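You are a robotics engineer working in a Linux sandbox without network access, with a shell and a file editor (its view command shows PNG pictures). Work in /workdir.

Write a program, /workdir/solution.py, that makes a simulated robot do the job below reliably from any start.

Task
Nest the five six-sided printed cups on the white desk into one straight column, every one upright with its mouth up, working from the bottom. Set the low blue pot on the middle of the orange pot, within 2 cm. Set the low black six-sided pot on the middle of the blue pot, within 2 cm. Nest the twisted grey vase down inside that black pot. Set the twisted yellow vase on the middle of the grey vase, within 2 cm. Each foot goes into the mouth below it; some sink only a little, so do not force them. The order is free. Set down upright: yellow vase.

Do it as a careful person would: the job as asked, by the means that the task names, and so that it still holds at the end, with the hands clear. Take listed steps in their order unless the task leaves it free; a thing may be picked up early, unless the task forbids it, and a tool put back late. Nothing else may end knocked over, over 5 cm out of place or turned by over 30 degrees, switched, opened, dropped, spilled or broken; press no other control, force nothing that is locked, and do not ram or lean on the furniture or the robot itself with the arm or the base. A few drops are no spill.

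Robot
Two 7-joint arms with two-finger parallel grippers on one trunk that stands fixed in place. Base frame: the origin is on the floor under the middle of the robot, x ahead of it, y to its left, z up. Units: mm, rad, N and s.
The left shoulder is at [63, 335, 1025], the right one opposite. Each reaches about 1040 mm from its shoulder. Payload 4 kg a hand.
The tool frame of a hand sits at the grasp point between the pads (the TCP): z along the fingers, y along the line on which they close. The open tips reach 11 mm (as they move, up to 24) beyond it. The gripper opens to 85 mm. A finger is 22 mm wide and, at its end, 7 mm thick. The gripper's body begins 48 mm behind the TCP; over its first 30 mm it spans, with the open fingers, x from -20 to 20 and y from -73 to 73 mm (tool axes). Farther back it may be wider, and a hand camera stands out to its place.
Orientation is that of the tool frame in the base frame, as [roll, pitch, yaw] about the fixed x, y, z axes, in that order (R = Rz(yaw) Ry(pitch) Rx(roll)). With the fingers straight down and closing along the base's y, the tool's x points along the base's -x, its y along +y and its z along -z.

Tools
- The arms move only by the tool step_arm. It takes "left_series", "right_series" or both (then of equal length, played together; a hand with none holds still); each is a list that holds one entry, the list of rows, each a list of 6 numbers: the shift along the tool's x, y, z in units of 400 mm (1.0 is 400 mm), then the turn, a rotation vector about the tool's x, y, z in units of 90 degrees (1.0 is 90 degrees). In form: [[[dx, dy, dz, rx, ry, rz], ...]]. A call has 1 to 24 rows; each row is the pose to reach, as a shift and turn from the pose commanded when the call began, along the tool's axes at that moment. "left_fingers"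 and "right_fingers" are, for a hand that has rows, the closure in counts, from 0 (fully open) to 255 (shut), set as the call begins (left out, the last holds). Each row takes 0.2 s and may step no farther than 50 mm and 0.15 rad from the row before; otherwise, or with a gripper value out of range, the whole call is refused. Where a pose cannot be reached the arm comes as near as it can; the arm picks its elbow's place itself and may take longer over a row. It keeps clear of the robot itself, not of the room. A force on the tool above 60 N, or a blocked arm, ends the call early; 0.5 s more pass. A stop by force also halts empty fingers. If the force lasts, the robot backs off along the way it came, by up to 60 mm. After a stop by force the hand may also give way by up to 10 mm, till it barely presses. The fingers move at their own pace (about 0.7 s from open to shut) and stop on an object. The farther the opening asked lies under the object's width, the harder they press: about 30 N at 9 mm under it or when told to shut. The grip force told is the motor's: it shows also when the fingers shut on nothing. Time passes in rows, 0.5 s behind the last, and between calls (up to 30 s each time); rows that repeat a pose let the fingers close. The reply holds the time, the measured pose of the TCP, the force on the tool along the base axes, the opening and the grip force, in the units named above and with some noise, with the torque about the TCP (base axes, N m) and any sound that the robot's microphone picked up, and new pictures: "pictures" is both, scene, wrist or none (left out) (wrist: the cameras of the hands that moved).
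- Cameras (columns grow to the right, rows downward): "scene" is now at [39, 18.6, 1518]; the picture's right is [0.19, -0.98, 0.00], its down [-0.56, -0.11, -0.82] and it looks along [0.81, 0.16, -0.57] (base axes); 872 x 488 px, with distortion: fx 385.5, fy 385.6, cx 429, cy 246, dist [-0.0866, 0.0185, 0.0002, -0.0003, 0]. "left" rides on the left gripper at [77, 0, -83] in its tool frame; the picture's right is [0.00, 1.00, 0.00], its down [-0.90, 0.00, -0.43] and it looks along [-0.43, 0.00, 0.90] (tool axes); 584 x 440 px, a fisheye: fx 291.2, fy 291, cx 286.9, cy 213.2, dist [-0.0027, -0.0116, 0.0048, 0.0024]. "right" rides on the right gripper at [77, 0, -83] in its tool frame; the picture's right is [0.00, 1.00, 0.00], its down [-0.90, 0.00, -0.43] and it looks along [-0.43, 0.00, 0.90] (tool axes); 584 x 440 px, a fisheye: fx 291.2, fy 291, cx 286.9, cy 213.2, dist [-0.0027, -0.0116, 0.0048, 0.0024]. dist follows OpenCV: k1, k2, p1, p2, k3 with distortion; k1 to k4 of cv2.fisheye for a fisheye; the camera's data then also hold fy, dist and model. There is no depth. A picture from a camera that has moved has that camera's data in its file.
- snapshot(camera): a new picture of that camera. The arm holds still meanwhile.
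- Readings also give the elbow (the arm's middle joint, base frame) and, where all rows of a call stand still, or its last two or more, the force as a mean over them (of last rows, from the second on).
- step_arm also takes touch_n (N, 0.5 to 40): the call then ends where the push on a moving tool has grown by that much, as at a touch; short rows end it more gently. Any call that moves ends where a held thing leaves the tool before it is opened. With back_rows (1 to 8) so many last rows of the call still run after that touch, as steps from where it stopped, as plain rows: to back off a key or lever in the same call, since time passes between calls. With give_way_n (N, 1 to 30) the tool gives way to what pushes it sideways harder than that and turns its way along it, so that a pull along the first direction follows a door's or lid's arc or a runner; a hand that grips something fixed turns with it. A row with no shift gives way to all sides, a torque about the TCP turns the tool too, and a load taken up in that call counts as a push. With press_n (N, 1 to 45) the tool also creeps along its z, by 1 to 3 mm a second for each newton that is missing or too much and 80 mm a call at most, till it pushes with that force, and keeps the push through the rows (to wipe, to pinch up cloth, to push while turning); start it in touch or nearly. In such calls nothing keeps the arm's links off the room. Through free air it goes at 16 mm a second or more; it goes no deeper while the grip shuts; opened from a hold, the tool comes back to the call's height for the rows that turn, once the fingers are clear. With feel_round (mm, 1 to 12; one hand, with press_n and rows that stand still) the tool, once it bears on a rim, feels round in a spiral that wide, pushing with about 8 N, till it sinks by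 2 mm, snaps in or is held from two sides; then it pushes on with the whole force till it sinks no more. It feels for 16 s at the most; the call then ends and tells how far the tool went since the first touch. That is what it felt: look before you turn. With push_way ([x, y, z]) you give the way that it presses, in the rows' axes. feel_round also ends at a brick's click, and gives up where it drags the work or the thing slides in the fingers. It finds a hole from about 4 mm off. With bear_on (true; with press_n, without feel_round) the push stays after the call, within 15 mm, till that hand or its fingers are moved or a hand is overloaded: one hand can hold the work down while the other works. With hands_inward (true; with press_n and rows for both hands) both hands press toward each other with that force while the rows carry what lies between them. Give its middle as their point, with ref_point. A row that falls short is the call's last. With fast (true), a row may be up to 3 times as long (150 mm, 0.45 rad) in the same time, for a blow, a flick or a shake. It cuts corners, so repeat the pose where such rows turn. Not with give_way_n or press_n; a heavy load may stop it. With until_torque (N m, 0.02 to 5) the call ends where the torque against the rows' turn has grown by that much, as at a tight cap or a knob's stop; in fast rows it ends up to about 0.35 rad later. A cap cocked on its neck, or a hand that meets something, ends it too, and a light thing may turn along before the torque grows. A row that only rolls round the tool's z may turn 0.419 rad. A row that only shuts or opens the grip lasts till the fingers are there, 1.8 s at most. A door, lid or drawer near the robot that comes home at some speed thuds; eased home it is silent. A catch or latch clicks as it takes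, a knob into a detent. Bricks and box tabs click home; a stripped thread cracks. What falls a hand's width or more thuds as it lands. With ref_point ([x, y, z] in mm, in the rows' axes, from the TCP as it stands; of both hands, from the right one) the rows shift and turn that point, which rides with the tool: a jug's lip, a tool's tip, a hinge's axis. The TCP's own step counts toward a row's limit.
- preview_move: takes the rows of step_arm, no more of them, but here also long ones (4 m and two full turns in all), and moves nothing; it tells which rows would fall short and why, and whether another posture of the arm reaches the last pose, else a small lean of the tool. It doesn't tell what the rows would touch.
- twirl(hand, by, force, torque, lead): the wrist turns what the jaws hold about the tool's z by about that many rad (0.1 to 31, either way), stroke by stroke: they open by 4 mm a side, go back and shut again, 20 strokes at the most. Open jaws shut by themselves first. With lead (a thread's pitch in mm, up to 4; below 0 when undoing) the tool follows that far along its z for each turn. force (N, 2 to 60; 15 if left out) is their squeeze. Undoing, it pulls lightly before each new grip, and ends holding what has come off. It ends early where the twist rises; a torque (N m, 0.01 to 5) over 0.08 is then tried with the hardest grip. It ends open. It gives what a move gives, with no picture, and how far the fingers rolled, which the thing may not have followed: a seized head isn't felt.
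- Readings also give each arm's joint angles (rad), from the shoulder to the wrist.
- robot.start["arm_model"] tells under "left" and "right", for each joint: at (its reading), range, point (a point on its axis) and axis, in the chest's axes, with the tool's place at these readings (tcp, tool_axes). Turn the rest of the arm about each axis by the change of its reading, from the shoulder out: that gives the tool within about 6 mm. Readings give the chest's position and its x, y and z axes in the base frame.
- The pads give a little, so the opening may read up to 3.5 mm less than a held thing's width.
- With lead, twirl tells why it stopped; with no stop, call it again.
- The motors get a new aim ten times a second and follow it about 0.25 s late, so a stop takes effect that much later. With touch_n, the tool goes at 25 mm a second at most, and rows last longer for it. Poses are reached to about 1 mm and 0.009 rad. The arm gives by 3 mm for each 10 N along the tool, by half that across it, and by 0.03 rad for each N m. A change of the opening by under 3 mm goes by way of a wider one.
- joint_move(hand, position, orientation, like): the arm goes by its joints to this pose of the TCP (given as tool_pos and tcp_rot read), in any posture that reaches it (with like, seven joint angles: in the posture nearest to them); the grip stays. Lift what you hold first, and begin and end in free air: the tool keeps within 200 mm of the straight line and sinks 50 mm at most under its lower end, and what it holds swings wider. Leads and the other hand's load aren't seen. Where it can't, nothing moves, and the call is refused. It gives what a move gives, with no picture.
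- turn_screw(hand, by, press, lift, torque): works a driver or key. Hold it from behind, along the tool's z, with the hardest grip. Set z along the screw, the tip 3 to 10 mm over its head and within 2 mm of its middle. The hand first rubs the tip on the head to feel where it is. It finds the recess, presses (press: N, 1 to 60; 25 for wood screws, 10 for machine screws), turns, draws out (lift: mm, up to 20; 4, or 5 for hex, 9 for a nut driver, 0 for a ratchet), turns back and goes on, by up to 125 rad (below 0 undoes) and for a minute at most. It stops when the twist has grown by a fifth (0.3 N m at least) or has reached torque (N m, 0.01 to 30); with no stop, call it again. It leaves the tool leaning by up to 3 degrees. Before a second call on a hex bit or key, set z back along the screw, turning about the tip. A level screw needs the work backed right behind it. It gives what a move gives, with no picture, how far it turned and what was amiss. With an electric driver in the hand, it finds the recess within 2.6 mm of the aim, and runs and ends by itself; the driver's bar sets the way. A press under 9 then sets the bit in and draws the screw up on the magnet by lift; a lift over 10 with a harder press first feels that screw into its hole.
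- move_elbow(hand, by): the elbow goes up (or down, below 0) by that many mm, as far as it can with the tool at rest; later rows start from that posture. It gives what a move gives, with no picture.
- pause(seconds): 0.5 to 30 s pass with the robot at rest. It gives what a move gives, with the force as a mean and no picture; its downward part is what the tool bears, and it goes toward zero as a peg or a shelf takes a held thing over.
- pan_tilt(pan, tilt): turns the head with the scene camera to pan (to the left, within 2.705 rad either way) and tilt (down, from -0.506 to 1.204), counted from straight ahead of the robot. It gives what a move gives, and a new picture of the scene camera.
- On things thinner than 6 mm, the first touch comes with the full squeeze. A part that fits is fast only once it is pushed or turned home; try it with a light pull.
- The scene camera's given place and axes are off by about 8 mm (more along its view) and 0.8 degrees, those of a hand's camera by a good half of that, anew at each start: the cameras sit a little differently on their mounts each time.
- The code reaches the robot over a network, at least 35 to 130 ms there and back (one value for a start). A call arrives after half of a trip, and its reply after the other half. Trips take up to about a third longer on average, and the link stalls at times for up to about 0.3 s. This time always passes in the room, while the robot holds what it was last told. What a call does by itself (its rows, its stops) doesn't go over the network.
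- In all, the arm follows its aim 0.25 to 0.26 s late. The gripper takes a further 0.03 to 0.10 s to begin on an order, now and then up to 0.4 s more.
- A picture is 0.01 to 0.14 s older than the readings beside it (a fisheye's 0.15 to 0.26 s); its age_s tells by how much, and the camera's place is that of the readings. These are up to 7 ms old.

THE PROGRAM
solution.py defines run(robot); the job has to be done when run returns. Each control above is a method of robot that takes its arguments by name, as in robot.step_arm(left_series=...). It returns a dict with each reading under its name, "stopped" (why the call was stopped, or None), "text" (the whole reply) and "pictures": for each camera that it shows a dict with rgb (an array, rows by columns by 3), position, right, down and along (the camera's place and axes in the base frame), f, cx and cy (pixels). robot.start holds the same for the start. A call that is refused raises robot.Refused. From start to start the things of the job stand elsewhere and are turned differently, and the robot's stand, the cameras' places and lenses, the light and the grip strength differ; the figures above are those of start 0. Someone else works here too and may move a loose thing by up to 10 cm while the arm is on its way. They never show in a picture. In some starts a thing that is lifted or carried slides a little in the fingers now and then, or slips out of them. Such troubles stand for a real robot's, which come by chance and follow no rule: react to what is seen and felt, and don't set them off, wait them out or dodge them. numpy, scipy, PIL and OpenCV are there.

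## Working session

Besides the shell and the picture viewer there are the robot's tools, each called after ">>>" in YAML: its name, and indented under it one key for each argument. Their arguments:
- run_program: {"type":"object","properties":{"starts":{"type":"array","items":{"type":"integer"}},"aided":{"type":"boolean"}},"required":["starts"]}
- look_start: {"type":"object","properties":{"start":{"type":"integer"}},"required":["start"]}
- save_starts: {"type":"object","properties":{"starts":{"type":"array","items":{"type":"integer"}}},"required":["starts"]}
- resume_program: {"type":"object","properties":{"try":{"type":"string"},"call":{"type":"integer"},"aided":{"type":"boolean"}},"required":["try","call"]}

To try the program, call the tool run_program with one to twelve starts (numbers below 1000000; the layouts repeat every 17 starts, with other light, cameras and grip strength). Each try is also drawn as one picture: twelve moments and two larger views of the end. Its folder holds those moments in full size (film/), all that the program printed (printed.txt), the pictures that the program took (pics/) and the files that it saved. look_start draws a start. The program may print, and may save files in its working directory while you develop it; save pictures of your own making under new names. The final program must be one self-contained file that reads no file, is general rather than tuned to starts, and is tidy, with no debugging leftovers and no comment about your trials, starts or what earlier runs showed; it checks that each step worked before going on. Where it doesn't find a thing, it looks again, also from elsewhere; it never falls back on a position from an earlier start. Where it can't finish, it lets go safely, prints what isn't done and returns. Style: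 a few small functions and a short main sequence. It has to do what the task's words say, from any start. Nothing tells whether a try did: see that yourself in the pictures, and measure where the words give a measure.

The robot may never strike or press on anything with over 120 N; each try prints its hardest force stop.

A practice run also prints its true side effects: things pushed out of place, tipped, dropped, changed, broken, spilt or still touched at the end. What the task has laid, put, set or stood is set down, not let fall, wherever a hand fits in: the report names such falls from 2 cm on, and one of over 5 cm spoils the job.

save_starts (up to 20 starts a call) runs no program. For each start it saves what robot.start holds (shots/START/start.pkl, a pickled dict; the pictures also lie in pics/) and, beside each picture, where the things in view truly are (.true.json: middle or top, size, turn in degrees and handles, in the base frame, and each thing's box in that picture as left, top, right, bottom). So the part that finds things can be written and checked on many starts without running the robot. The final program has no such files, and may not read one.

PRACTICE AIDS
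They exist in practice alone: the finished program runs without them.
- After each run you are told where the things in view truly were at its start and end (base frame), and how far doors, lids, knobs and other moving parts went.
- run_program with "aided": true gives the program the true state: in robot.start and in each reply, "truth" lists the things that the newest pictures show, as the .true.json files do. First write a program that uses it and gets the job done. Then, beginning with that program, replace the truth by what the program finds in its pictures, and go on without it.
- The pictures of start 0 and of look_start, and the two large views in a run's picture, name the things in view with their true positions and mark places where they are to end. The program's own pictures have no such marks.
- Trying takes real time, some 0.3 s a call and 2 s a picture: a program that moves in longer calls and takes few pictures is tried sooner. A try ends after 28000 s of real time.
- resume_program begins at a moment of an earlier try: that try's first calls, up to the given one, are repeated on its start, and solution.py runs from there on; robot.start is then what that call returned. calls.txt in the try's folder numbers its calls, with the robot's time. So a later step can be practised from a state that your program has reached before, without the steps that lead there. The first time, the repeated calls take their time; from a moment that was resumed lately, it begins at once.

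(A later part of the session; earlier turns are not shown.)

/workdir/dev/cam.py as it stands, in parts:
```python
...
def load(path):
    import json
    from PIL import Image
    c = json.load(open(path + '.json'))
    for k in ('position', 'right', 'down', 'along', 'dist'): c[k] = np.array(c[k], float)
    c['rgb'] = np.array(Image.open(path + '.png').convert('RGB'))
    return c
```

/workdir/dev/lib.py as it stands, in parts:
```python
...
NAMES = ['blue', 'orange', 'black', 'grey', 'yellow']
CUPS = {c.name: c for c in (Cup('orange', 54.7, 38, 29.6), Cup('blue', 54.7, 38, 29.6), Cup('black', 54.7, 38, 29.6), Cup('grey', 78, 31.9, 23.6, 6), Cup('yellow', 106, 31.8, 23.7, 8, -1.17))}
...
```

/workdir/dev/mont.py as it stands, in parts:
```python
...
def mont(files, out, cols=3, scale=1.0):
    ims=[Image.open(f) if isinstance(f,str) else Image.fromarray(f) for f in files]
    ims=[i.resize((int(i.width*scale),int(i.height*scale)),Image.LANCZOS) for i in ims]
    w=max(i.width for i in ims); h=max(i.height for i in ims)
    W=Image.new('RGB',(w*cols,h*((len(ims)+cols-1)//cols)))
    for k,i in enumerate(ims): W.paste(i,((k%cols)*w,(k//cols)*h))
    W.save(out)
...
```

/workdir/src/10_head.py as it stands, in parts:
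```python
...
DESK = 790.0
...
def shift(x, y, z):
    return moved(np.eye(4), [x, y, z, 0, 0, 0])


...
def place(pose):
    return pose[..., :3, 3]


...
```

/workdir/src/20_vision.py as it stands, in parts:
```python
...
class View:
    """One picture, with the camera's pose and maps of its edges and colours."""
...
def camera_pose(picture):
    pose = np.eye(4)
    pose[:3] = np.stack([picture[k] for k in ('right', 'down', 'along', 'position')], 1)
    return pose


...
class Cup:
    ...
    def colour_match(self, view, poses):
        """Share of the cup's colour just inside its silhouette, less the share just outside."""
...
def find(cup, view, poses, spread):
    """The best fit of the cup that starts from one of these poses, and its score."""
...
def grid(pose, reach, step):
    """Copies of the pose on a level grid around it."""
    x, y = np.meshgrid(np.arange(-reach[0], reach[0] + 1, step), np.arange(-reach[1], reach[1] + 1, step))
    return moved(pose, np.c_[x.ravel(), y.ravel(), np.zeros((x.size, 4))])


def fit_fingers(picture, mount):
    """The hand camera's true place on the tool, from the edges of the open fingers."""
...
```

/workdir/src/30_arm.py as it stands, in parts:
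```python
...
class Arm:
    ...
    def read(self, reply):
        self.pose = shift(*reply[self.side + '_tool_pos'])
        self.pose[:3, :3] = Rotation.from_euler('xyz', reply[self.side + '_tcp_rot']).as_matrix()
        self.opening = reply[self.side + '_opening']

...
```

```bash
cd /workdir && cat dev/lib.py dev/proxy.py dev/s1.py dev/mont.py
```

```text
import glob, pickle, json, sys, time
exec(''.join(open(f).read() for f in sorted(glob.glob('/workdir/src/[0-9]*.py'))))
sys.path.insert(0, '/workdir/dev')
from mont import mont
np.set_printoptions(precision=2, suppress=True, linewidth=170)
NAMES = ['blue', 'orange', 'black', 'grey', 'yellow']
CUPS = {c.name: c for c in (Cup('orange', 54.7, 38, 29.6), Cup('blue', 54.7, 38, 29.6), Cup('black', 54.7, 38, 29.6), Cup('grey', 78, 31.9, 23.6, 6), Cup('yellow', 106, 31.8, 23.7, 8, -1.17))}
YAW0 = dict(blue=0, orange=0, black=0, grey=-3, yellow=4.5)
def tpose(n, t):
    return shift(*t['centre'][:2], DESK + CUPS[n].height) @ turn('z', np.radians(t['yaw'] + YAW0[n]))
def toolpose(e):
    T = np.eye(4); T[:3, :3] = e['R']; T[:3, 3] = e['p']; return T
def overlay(view, cup, pose, size=300):
    uv = view.project(carry(pose, cup.outline))
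    c = (uv.min(0) + uv.max(0)) / 2; h = np.ptp(uv, axis=0).max() / 2 + 12; z = size / 2 / h
    M = np.array([[z, 0, size / 2 - z * c[0]], [0, z, size / 2 - z * c[1]]], float)
    im = cv2.warpAffine((255 * (view.rgb / 255.) ** 0.7).astype('uint8'), M, (size, size), flags=cv2.INTER_CUBIC)
    for p in uv * z + M[:, 2]: cv2.circle(im, tuple(int(v) for v in np.round(p)), 1, (0, 255, 0), -1)
    return im


class Proxy:
    def __init__(s, robot):
        s.robot, s.start, s.log, s.truth = robot, robot.start, [], robot.start.get('truth')
    def __getattr__(s, name):
        def call(**kw):
            r = getattr(s.robot, name)(**kw)
            s.last = r
            if r.get('truth'): s.truth = r['truth']
            s.log.append(dict(call=name, kw=kw, reply=r))
            return r
        return call
    def short(s):
        return ' | '.join(f"{[int(v) for v in t['centre']]} t{t['tilt']}" for t in (s.truth or []) if 'printed' in t['name'])

_run = run
def run(robot):
    import pickle
    global PROXY
    PROXY = Proxy(robot)
    try: _run(PROXY)
    finally: pickle.dump(dict(start=robot.start, log=PROXY.log), open('log.pkl', 'wb'))
def run(robot):
    arms = [Arm(robot, k) for k in ('left', 'right')]
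    for a in arms: a.unfold()
    for a in arms:
        a.look(); print(a.side, round(a.mount_score, 2), place(a.mount).round(1), end='; ')
    r = robot.pan_tilt(pan=0, tilt=0.75)
    print(r.keys() if 0 else '')
import sys
from PIL import Image
def mont(files, out, cols=3, scale=1.0):
    ims=[Image.open(f) if isinstance(f,str) else Image.fromarray(f) for f in files]
    ims=[i.resize((int(i.width*scale),int(i.height*scale)),Image.LANCZOS) for i in ims]
    w=max(i.width for i in ims); h=max(i.height for i in ims)
    W=Image.new('RGB',(w*cols,h*((len(ims)+cols-1)//cols)))
    for k,i in enumerate(ims): W.paste(i,((k%cols)*w,(k//cols)*h))
    W.save(out)
if __name__=='__main__':
    mont(sys.argv[3:],'/workdir/pics/a.png',int(sys.argv[1]),float(sys.argv[2]))
```

```bash
cd /workdir && cat > dev/t4.py <<'EOF'
exec(open('/workdir/dev/lib.py').read())
L = pickle.load(open('runs/007_start101/log.pkl','rb'))
print(L['start'].keys())
for e in L['log']: print(e['call'], list(e['reply']['pictures'].keys()), e['reply']['t'])
print(L['log'][-1]['reply']['truth'][:3])
print(L['log'][-1]['reply']['text'][:1200])
ims=[]
for s in (101,102,103,104):
    L = pickle.load(open(f'runs/007_start{s}/log.pkl','rb'))
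    for e in L['log']:
        for k,p in e['reply']['pictures'].items(): ims.append(p['rgb'])
mont(ims,'pics/a.png',3,0.75)
EOF
python3 dev/t4.py
```

```text
dict_keys(['stopped', 'text', 't', 'left_tool_pos', 'left_tcp_rot', 'left_force', 'left_wrist_torque', 'left_opening', 'left_grip_force', 'left_joint angles', 'left_elbow', 'right_tool_pos', 'right_tcp_rot', 'right_force', 'right_wrist_torque', 'right_opening', 'right_grip_force', 'right_joint angles', 'right_elbow', 'chest position', 'chest axes', 'head pan, tilt', 'truth', 'pictures', 'arm_model'])
step_arm [] 5.4
step_arm [] 6.4
step_arm [] 11.8
step_arm [] 12.8Traceback (most recent call last):
  File "/workdir/dev/t4.py", line 4, in <module>
    for e in L['log']: print(e['call'], list(e['reply']['pictures'].keys()), e['reply']['t'])
                                                                             ~~~~~~~~~~^^^^^
KeyError: 't'
```

View /workdir/pics/a.png

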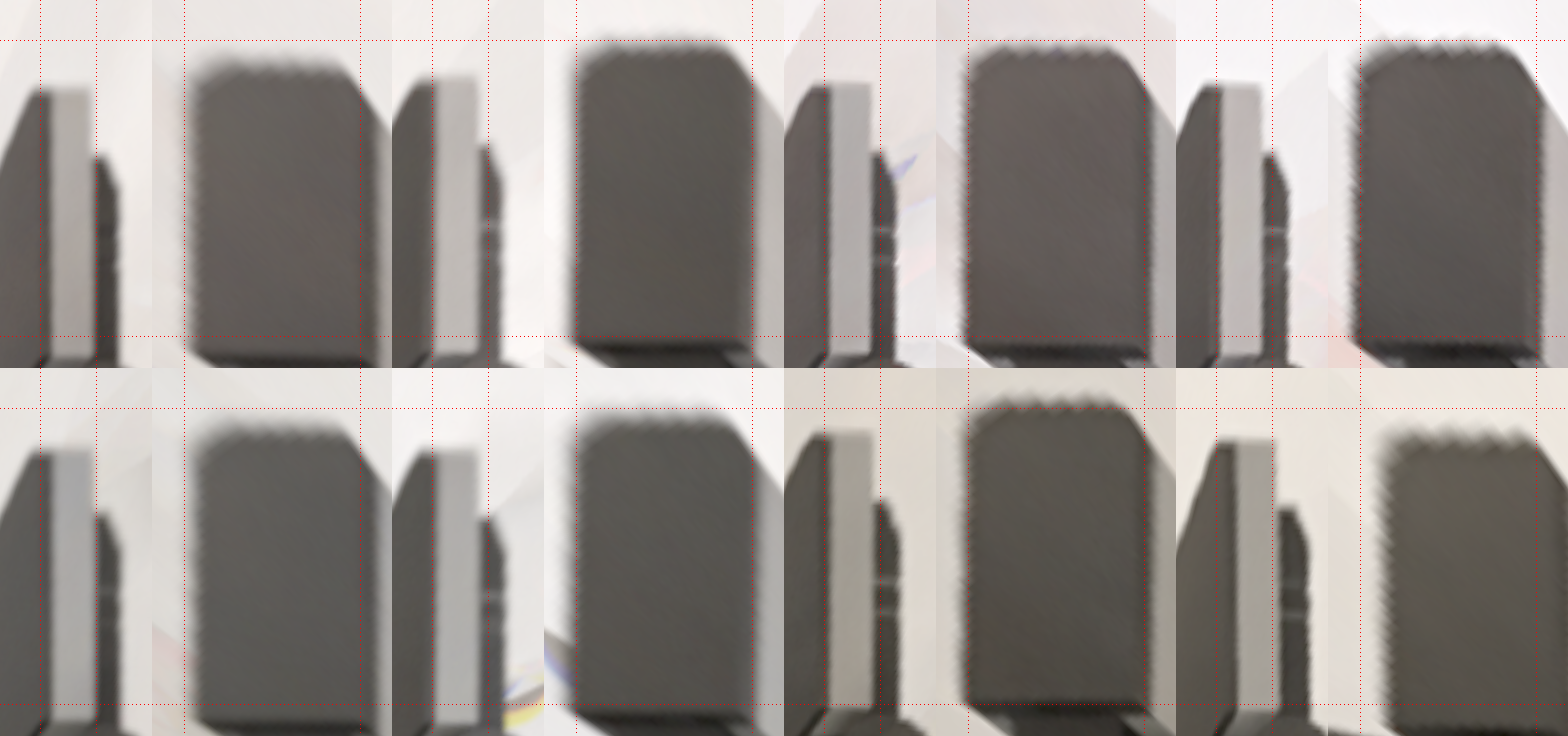

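```bash
cd /workdir && cat > dev/t4.py <<'EOF'
exec(open('/workdir/dev/lib.py').read())
L = pickle.load(open('runs/007_start101/log.pkl','rb'))
for e in L['log']: print(e['call'], list(e['reply']['pictures'].keys()))
print([t for t in L['log'][-1]['reply']['truth'] if 'printed' in t['name']][:2])
print(L['log'][-1]['reply']['text'][:1200])
ims=[]
for s in (101,102,103,104):
    L = pickle.load(open(f'runs/007_start{s}/log.pkl','rb'))
    for e in L['log']:
        for k,p in e['reply']['pictures'].items(): ims.append(p['rgb'])
mont(ims,'pics/a.png',3,0.7)
EOF
python3 dev/t4.py
```

```text
step_arm []
step_arm []
step_arm []
step_arm []
snapshot ['left']
snapshot ['right']
pan_tilt ['scene']
[{'name': 'printed pot', 'centre': [661.0, 36.0, 817.0], 'size': [76.0, 76.0, 55.0], 'yaw': 130.0, 'tilt': 0, 'foot_top_z': [790.0, 845.0]}, {'name': 'printed pot', 'centre': [783.0, -55.0, 817.0], 'size': [76.0, 76.0, 55.0], 'yaw': -152.0, 'tilt': 0, 'foot_top_z': [790.0, 845.0]}]
t: 15.2
left_tool_pos: [499.5, 450.2, 1100.0]
left_tcp_rot: [-3.133, -0.901, -0.457]
left_force: [-0.5, 0.6, -0.5]
left_wrist_torque: [-0.02, -0.02, -0.01]
left_opening: 85.0
left_grip_force: 0.0
left_joint angles: [-0.901, 0.098, -0.11, 1.977, -1.044, 1.012, 1.812]
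left_elbow: [81.6, 362.3, 1444.0]
right_tool_pos: [499.7, -449.8, 1099.9]
right_tcp_rot: [3.142, -0.9, 0.456]
right_force: [-0.7, 0.4, 0.3]
right_wrist_torque: [-0.02, 0.0, -0.02]
right_opening: 85.3
right_grip_force: 0.0
right_joint angles: [-0.183, 0.101, 0.681, 1.993, -1.098, 1.105, 1.862]
right_elbow: [104.1, -343.3, 1444.5]
chest position: [-0.0, 0.1, 1024.9]
chest axes: [[1.0, 0.0, 0.0], [0.0, 1.0, 0.0], [0.0, 0.0, 1.0]]
head pan, tilt: [-0.002, 0.752]
```

View /workdir/pics/a.png

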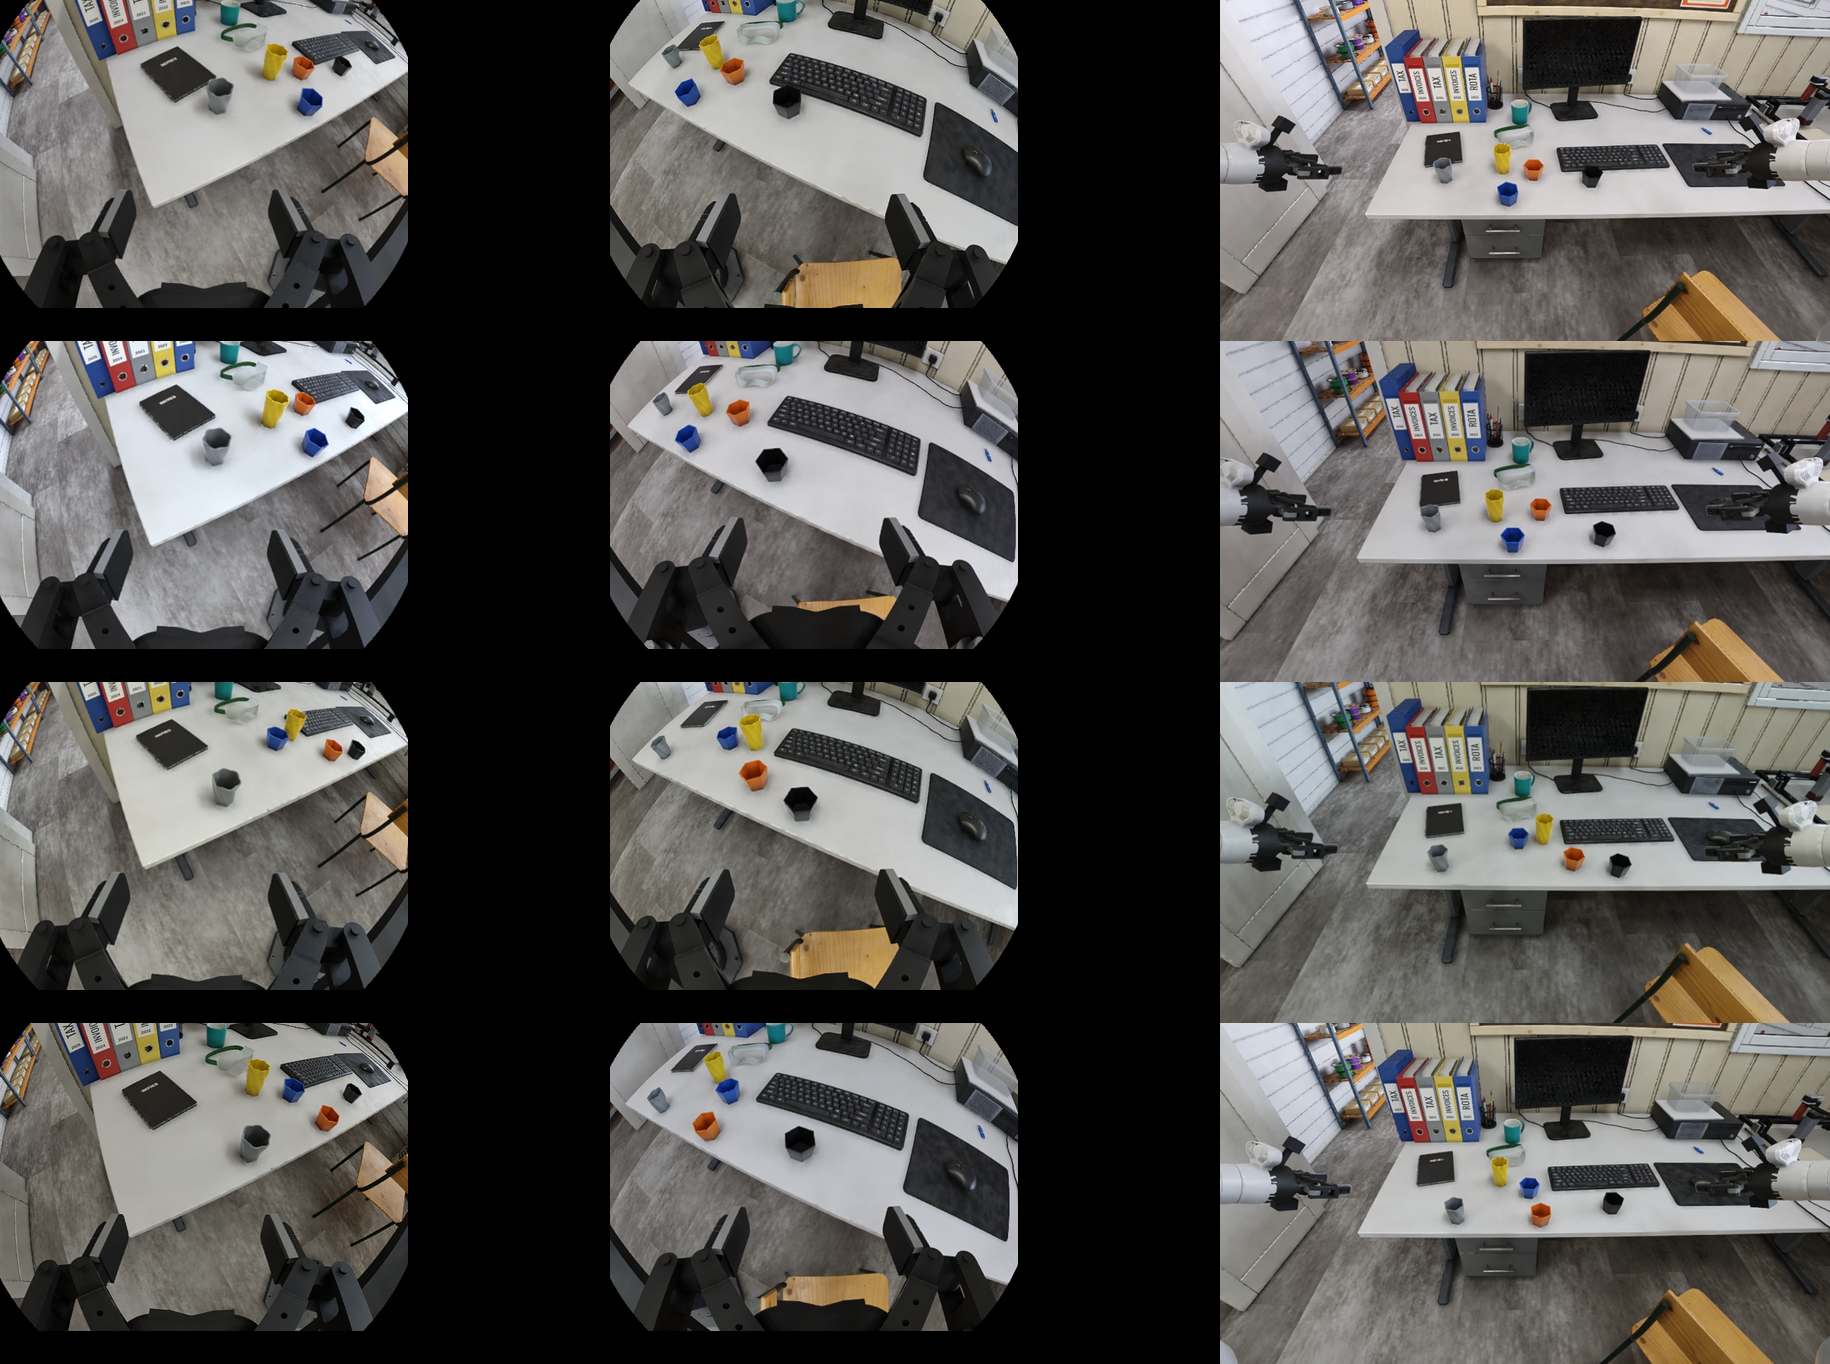

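```bash
cd /workdir && cat >> dev/lib.py <<'EOF'
def rpose(r, side):
    T = shift(*r[side + '_tool_pos']); T[:3, :3] = Rotation.from_euler('xyz', r[side + '_tcp_rot']).as_matrix(); return T
def printed(truth): return [t for t in truth or [] if 'printed' in t['name']]
def survey_views(s):
    L = pickle.load(open(f'/workdir/runs/007_start{s}/log.pkl','rb'))
    out = {}
    for e in L['log']:
        for k, p in e['reply']['pictures'].items():
            if k == 'scene': out[k] = View(p)
            else:
                m0 = np.linalg.inv(rpose(L['start'], k)) @ camera_pose(L['start']['pictures'][k])
                m, sc = fit_fingers(p, m0)
                out[k] = View(p, rpose(L['log'][3]['reply'], k) @ m)
    return out, dict(zip(NAMES, printed(L['log'][-1]['reply']['truth'])))
EOF
cat > dev/t5.py <<'EOF'
exec(open('/workdir/dev/lib.py').read())
for s in range(101,107):
    V, T = survey_views(s)
    for k, v in V.items():
        line = f'{s} {k:5s}'
        t0=time.time()
        for n, cup in CUPS.items():
            poses = grid(shift(760, -50, DESK+cup.height), (240, 600), 6)
            p, sc = find(cup, v, poses, [4,4,0,0,0,0.35])
            if p is None: line += f' | {n} none'; continue
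            e = place(p)[:2]-T[n]['centre'][:2]
            line += f' | {n} {e[0]:5.0f} {e[1]:5.0f} s{sc:.2f} c{cup.colour_match(v,p[None])[0]:.2f}'
        print(line, f'{time.time()-t0:.1f}s')
EOF
python3 dev/t5.py
```

```text
101 left  | orange    -4     4 s0.53 c1.00 | blue    -3     5 s0.56 c0.99 | black    -7    11 s0.52 c0.90 | grey    -3     2 s0.49 c0.66 | yellow    -6     6 s0.46 c1.00 1.6s
101 right | orange    -0    -1 s0.60 c1.00 | blue    -1    -2 s0.64 c1.00 | black     0    -1 s0.47 c0.59 | grey    -3    -5 s0.65 c0.82 | yellow    -1     0 s0.58 c0.99 1.7s
101 scene | orange    -5     7 s0.58 c1.00 | blue    -5     6 s0.58 c1.00 | black    -4     5 s0.51 c0.54 | grey    56  -441 s0.23 c0.64 | yellow    -6     7 s0.51 c1.00 2.2s
102 left  | orange     2    -0 s0.59 c1.00 | blue     1     3 s0.57 c0.99 | black     1     5 s0.55 c0.98 | grey     1     2 s0.50 c0.83 | yellow     1     2 s0.55 c1.00 2.0s
102 right | orange    -4    -1 s0.57 c1.00 | blue    -3    -0 s0.62 c1.00 | black    -3    -0 s0.48 c0.89 | grey    -4    -2 s0.69 c0.68 | yellow    -3     0 s0.62 c1.00 1.5s
102 scene | orange    -7     4 s0.61 c1.00 | blue    -9     5 s0.58 c0.99 | black    -8    -0 s0.53 c0.95 | grey    -8    10 s0.53 c0.62 | yellow    -7     7 s0.54 c1.00 1.7s
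103 left  | orange     5    -9 s0.60 c1.00 | blue     6    -6 s0.62 c0.99 | black     5   -14 s0.56 c0.98 | grey     3    -2 s0.53 c0.80 | yellow     7    -8 s0.48 c0.73 1.7s
103 right | orange    -3     1 s0.53 c1.00 | blue    -3    -0 s0.58 c1.00 | black    -3     0 s0.47 c0.91 | grey    -2     2 s0.69 c0.91 | yellow    -4     0 s0.56 c1.00 1.7s
103 scene | orange     1    -2 s0.56 c1.00 | blue     3    -2 s0.59 c0.99 | black    -1    -1 s0.54 c0.94 | grey     6    -1 s0.59 c0.87 | yellow     2    -2 s0.54 c1.00 1.8s
104 left  | orange     4     3 s0.67 c1.00 | blue     7     0 s0.61 c0.99 | black     4     4 s0.63 c0.99 | grey     4     1 s0.55 c0.76 | yellow     8    -2 s0.62 c1.00 1.8s
104 right | orange     2     5 s0.61 c1.00 | blue     4     6 s0.66 c0.99 | black     2     2 s0.47 c0.77 | grey     2     9 s0.70 c0.91 | yellow     6    10 s0.53 c0.95 1.5s
104 scene | orange    15    -8 s0.62 c1.00 | blue    17    -7 s0.64 c0.99 | black    19   -11 s0.63 c1.00 | grey    13    -6 s0.64 c0.95 | yellow    17    -5 s0.58 c1.00 1.8s
105 left  | orange     0    -4 s0.70 c1.00 | blue     0    -1 s0.51 c0.95 | black     2   -10 s0.68 c0.99 | grey     0    -2 s0.57 c0.70 | yellow     2    -4 s0.64 c1.00 1.6s
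105 right | orange    -1     1 s0.63 c1.00 | blue    -1     2 s0.54 c0.80 | black    -2     1 s0.49 c0.80 | grey    -2     2 s0.57 c0.86 | yellow    -1     0 s0.58 c1.00 1.7s
105 scene | orange    -1     6 s0.59 c1.00 | blue    -4     9 s0.53 c0.99 | black     3     4 s0.52 c0.68 | grey    -2     8 s0.55 c0.90 | yellow     0     7 s0.60 c1.00 1.9s
106 left  | orange    -1    -4 s0.64 c0.92 | blue    -2    -3 s0.63 c1.00 | black    -2    -8 s0.62 c1.00 | grey    -3    -1 s0.51 c0.81 | yellow    -2    -1 s0.59 c0.97 1.9s
106 right | orange    -4    -1 s0.45 c1.00 | blue    -3    -4 s0.43 c0.89 | black    -2    -2 s0.44 c0.83 | grey   229  -100 s0.26 c0.72 | yellow    -4    -1 s0.39 c1.00 1.8s
106 scene | orange    17     2 s0.64 c1.00 | blue    18     3 s0.61 c1.00 | black    15     0 s0.61 c1.00 | grey    19     9 s0.63 c0.93 | yellow    21     2 s0.59 c1.00 1.9s
```

```bash
cd /workdir && cat > dev/t6.py <<'EOF'
exec(open('/workdir/dev/lib.py').read())
S = pickle.load(open('shots/0/start.pkl','rb'))
for k in ('left','right'):
    m = S['arm_model'][k]
    print(k, m['at'], m['range'])
m = S['arm_model']['left']
print(np.array(m['point']), np.array(m['axis']), m['tcp'])
LAY = {}
for s in range(17):
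    f = sorted(glob.glob(f'shots/{s}/pics/*scene*.true.json'))[0]
    J = json.load(open(f)); J = J if isinstance(J, list) else J.get('things', J)
    T = printed(J)
    if len(T) != 5: print(s, len(T)); continue
    LAY[s] = dict(zip(NAMES, T))
    o = np.array(T[1]['centre'][:2])
    print(s, ' '.join(f"{n[:3]}{[int(v) for v in t['centre'][:2]]}" for n,t in zip(NAMES,T)), 'L %.0f R %.0f' % (np.linalg.norm(o-[63,335]), np.linalg.norm(o-[63,-335])))
pickle.dump(LAY, open('dev/layouts.pkl','wb'))
EOF
python3 dev/t6.py; cat dev/ahead.py | head -50; sed -n 1,60p dev/a3.py
```

```text
left [0.50911, 0.09879, -0.09372, 1.35909, 0.00925, 1.68424, 2.5405] [[-3.05433, 3.05433], [-2.19911, 2.19911], [-3.05433, 3.05433], [0.03491, 2.53073], [-3.05433, 3.05433], [-2.04204, 2.04204], [-3.05433, 3.05433]]
right [-0.07749, 0.32498, -0.73635, 1.42262, 0.21712, 1.47637, 2.48849] [[-3.05433, 3.05433], [-2.19911, 2.19911], [-3.05433, 3.05433], [0.03491, 2.53073], [-3.05433, 3.05433], [-2.04204, 2.04204], [-3.05433, 3.05433]]
[[  60.   330.  -128.4]
 [  62.6  334.7    0. ]
 [  83.8  330.2  209.4]
 [  98.3  314.8  418.8]
 [ 265.5  192.4  442.4]
 [ 352.2  132.7  454.4]
 [ 352.1  132.6  286.9]] [[ 0.    0.   -1.  ]
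 [ 0.49  0.87  0.  ]
 [ 0.09 -0.05  1.  ]
 [ 0.57  0.82 -0.01]
 [ 0.82 -0.56  0.11]
 [ 0.57  0.82  0.  ]
 [-0.    0.   -1.  ]] [352.1, 132.6, 144.9]
0 blu[650, 21] ora[794, -74] bla[674, -270] gre[735, 294] yel[783, 83] L 838 R 776
1 blu[850, 9] ora[741, -180] bla[711, -331] gre[728, 275] yel[872, -84] L 851 R 695
2 blu[787, -26] ora[650, -60] bla[704, -319] gre[660, 228] yel[852, 85] L 708 R 648
3 blu[599, 346] ora[586, 5] bla[682, -278] gre[616, 213] yel[714, 59] L 618 R 624
4 blu[715, -10] ora[703, -113] bla[698, -285] gre[683, 328] yel[864, -103] L 781 R 677
5 blu[670, 228] ora[648, 5] bla[652, -413] gre[674, 398] yel[834, -4] L 672 R 677
6 blu[701, 135] ora[890, -13] bla[714, -262] gre[783, 277] yel[846, 105] L 897 R 887
7 blu[644, 29] ora[818, -24] bla[648, -313] gre[746, 298] yel[776, 152] L 836 R 817
8 blu[798, -82] ora[661, -198] bla[633, -319] gre[774, 246] yel[848, 130] L 801 R 613
9 blu[695, 5] ora[847, -125] bla[742, -549] gre[751, 123] yel[853, -4] L 909 R 812
10 blu[697, 41] ora[712, -138] bla[754, -337] gre[807, 185] yel[879, -68] L 803 R 678
11 blu[643, 62] ora[759, -72] bla[642, -180] gre[671, 349] yel[688, 227] L 806 R 744
12 blu[794, -6] ora[668, -163] bla[686, -459] gre[735, 376] yel[830, 156] L 784 R 629
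13 blu[661, 123] ora[592, -66] bla[660, -343] gre[680, 286] yel[789, 112] L 664 R 593
14 blu[874, 134] ora[701, 104] bla[703, -398] gre[743, 269] yel[888, 1] L 679 R 774
15 blu[770, -31] ora[627, -90] bla[625, -257] gre[670, 263] yel[710, 113] L 706 R 615
16 blu[661, 36] ora[783, -55] bla[745, -264] gre[768, 271] yel[815, 59] L 819 R 773
import numpy as np, cv2, pickle
from scipy.spatial.transform import Rotation as Rot
UP = np.array([0, 0, 1.0])
SH = {'left': np.array([63, 335, 1025.]), 'right': np.array([63, -335, 1025.])}
LOG = []
def frame(h, lean):
    f = np.array([np.cos(h), np.sin(h), 0])
    z = np.sin(lean) * f - np.cos(lean) * UP
    x = np.cos(lean) * f + np.sin(lean) * UP
    return np.stack([x, np.cross(z, x), z], 1)
class Arm:
    def __init__(s, robot, side):
        s.robot, s.side = robot, side
        s.read(robot.start)
    def read(s, r):
        s.last = r
        s.p = np.array(r[s.side + '_tool_pos'], float)
        s.R = Rot.from_euler('xyz', r[s.side + '_tcp_rot']).as_matrix()
        s.opening = r[s.side + '_opening']
        return r
    def go(s, p, R=None, step=45.0, fingers=None, pictures=None, hold=0, tag='', **kw):
        R = s.R if R is None else R
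        p = np.array(p, float)
        while True:
            d = s.R.T @ (p - s.p)
            w = Rot.from_matrix(s.R.T @ R).as_rotvec()
            n = max(1, int(np.ceil(max(np.linalg.norm(d) / step, np.linalg.norm(w) / 0.14))))
            m = min(n, 24 - hold)
            rows = [list(d * (i / n) / 400) + list(w * (i / n) / (np.pi / 2)) for i in range(1, m + 1)]
            a = dict(kw)
            if m == n:
                rows += [rows[-1]] * hold
                if pictures: a['pictures'] = pictures
            if fingers is not None: a[s.side + '_fingers'] = fingers
            a[s.side + '_series'] = [rows]
            r = s.read(s.robot.step_arm(**a))
            if r['stopped'] or m == n:
                S = s.side
                if tag: print(tag, S, 't', r['t'], 'at', s.p, 'err', np.round(s.p - p, 1), 'stop', r['stopped'], 'open', s.opening, r[S + '_grip_force'], 'F', r[S + '_force'], 'q', np.round(r[S + '_joint angles'], 2))
                if r['pictures']:
                    LOG.append(dict(tag=tag, side=S, p=s.p, R=s.R, opening=s.opening, pictures=r['pictures'], truth=r.get('truth')))
                return r
def reach(side, p, h, lean):
    return np.linalg.norm(p - 309.5 * frame(h, lean)[:, 2] - SH[side])
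def run(robot):
    L, Rr = Arm(robot, 'left'), Arm(robot, 'right')
    def jm(a, p, R):
        r = a.read(robot.joint_move(hand=a.side, position=list(map(float, p)), orientation=list(Rot.from_matrix(R).as_euler('xyz'))))
        a.go(p, R, hold=1)
    Rr.go([400, -350, 1100])
    RL = np.stack([[0, 0, 1.], np.cross([0, -1., 0], [0, 0, 1.]), [0, -1., 0]], 1)
    RR = np.stack([[0, 0, 1.], np.cross([0, 1., 0], [0, 0, 1.]), [0, 1., 0]], 1)
    jm(Rr, [450, -150, 1150], RR)
    for name, c, H, tip in (('pot', (599, 346, 845), 55, 15.9), ('grey', (616, 213, 868), 78, 19.8), ('yellow', (714, 59, 896), 106, 19.8)):
        c = np.array(c, float)
        h = np.arctan2(*(c - SH['left'])[1::-1])
        lean = 0.0 if name != 'yellow' else 0.3
        R0 = frame(h, lean)
        A = frame(h, 0).T @ R0
        jm(L, c + [-60, 0, 110], R0)
        L.go(c + UP * 35, R0, fingers=0, hold=1)
        L.go(c, R0, step=10, hold=1)
        L.go(c, R0, fingers=255, hold=4)
        print(name, 'top', L.opening)
        off = L.p - c
        L.go(c + UP * 20, R0, step=10)
        L.go(c + [-60, 0, 110], R0, step=20)
        jm(L, [450, 60, 1150], RL @ A)
        if L.opening < 30:
            print('lost'); continue
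        foot = L.p + np.array([0, -H, 0])
        out = []
        for d, roll in [(d, 0) for d in (1.5, 3, 5, 8, 12, 17, 23, 30)] + [(5, a) for a in (4, 8, 12, 16, 20, 24, 28, 32)]:
            R = RR @ Rot.from_euler('z', roll, degrees=True).as_matrix()
            p = foot + np.array([0, d - tip, 0])
            Rr.go(p, R, step=20, fingers=0, hold=1)
            r = Rr.go(Rr.p, Rr.R, fingers=int(255 * (1 - (66 if name == 'pot' else 50) / 85)), hold=3)
            out.append((round(Rr.p[1] + tip - foot[1], 1), roll, Rr.opening, r['right_grip_force']))
            Rr.go(Rr.p, Rr.R, fingers=0, hold=1)
        print(out)
        Rr.go([450, -150, 1150], RR, pictures='wrist')
        jm(L, c + [-60, 0, 110], R0)
        L.go(c + UP * 20, R0)
        L.go(c + UP * 2, R0, step=10)
        L.go(L.p, R0, fingers=0, hold=3)
        L.go(c + UP * 30, R0)
        L.go(c + [-60, 0, 110], R0)
```

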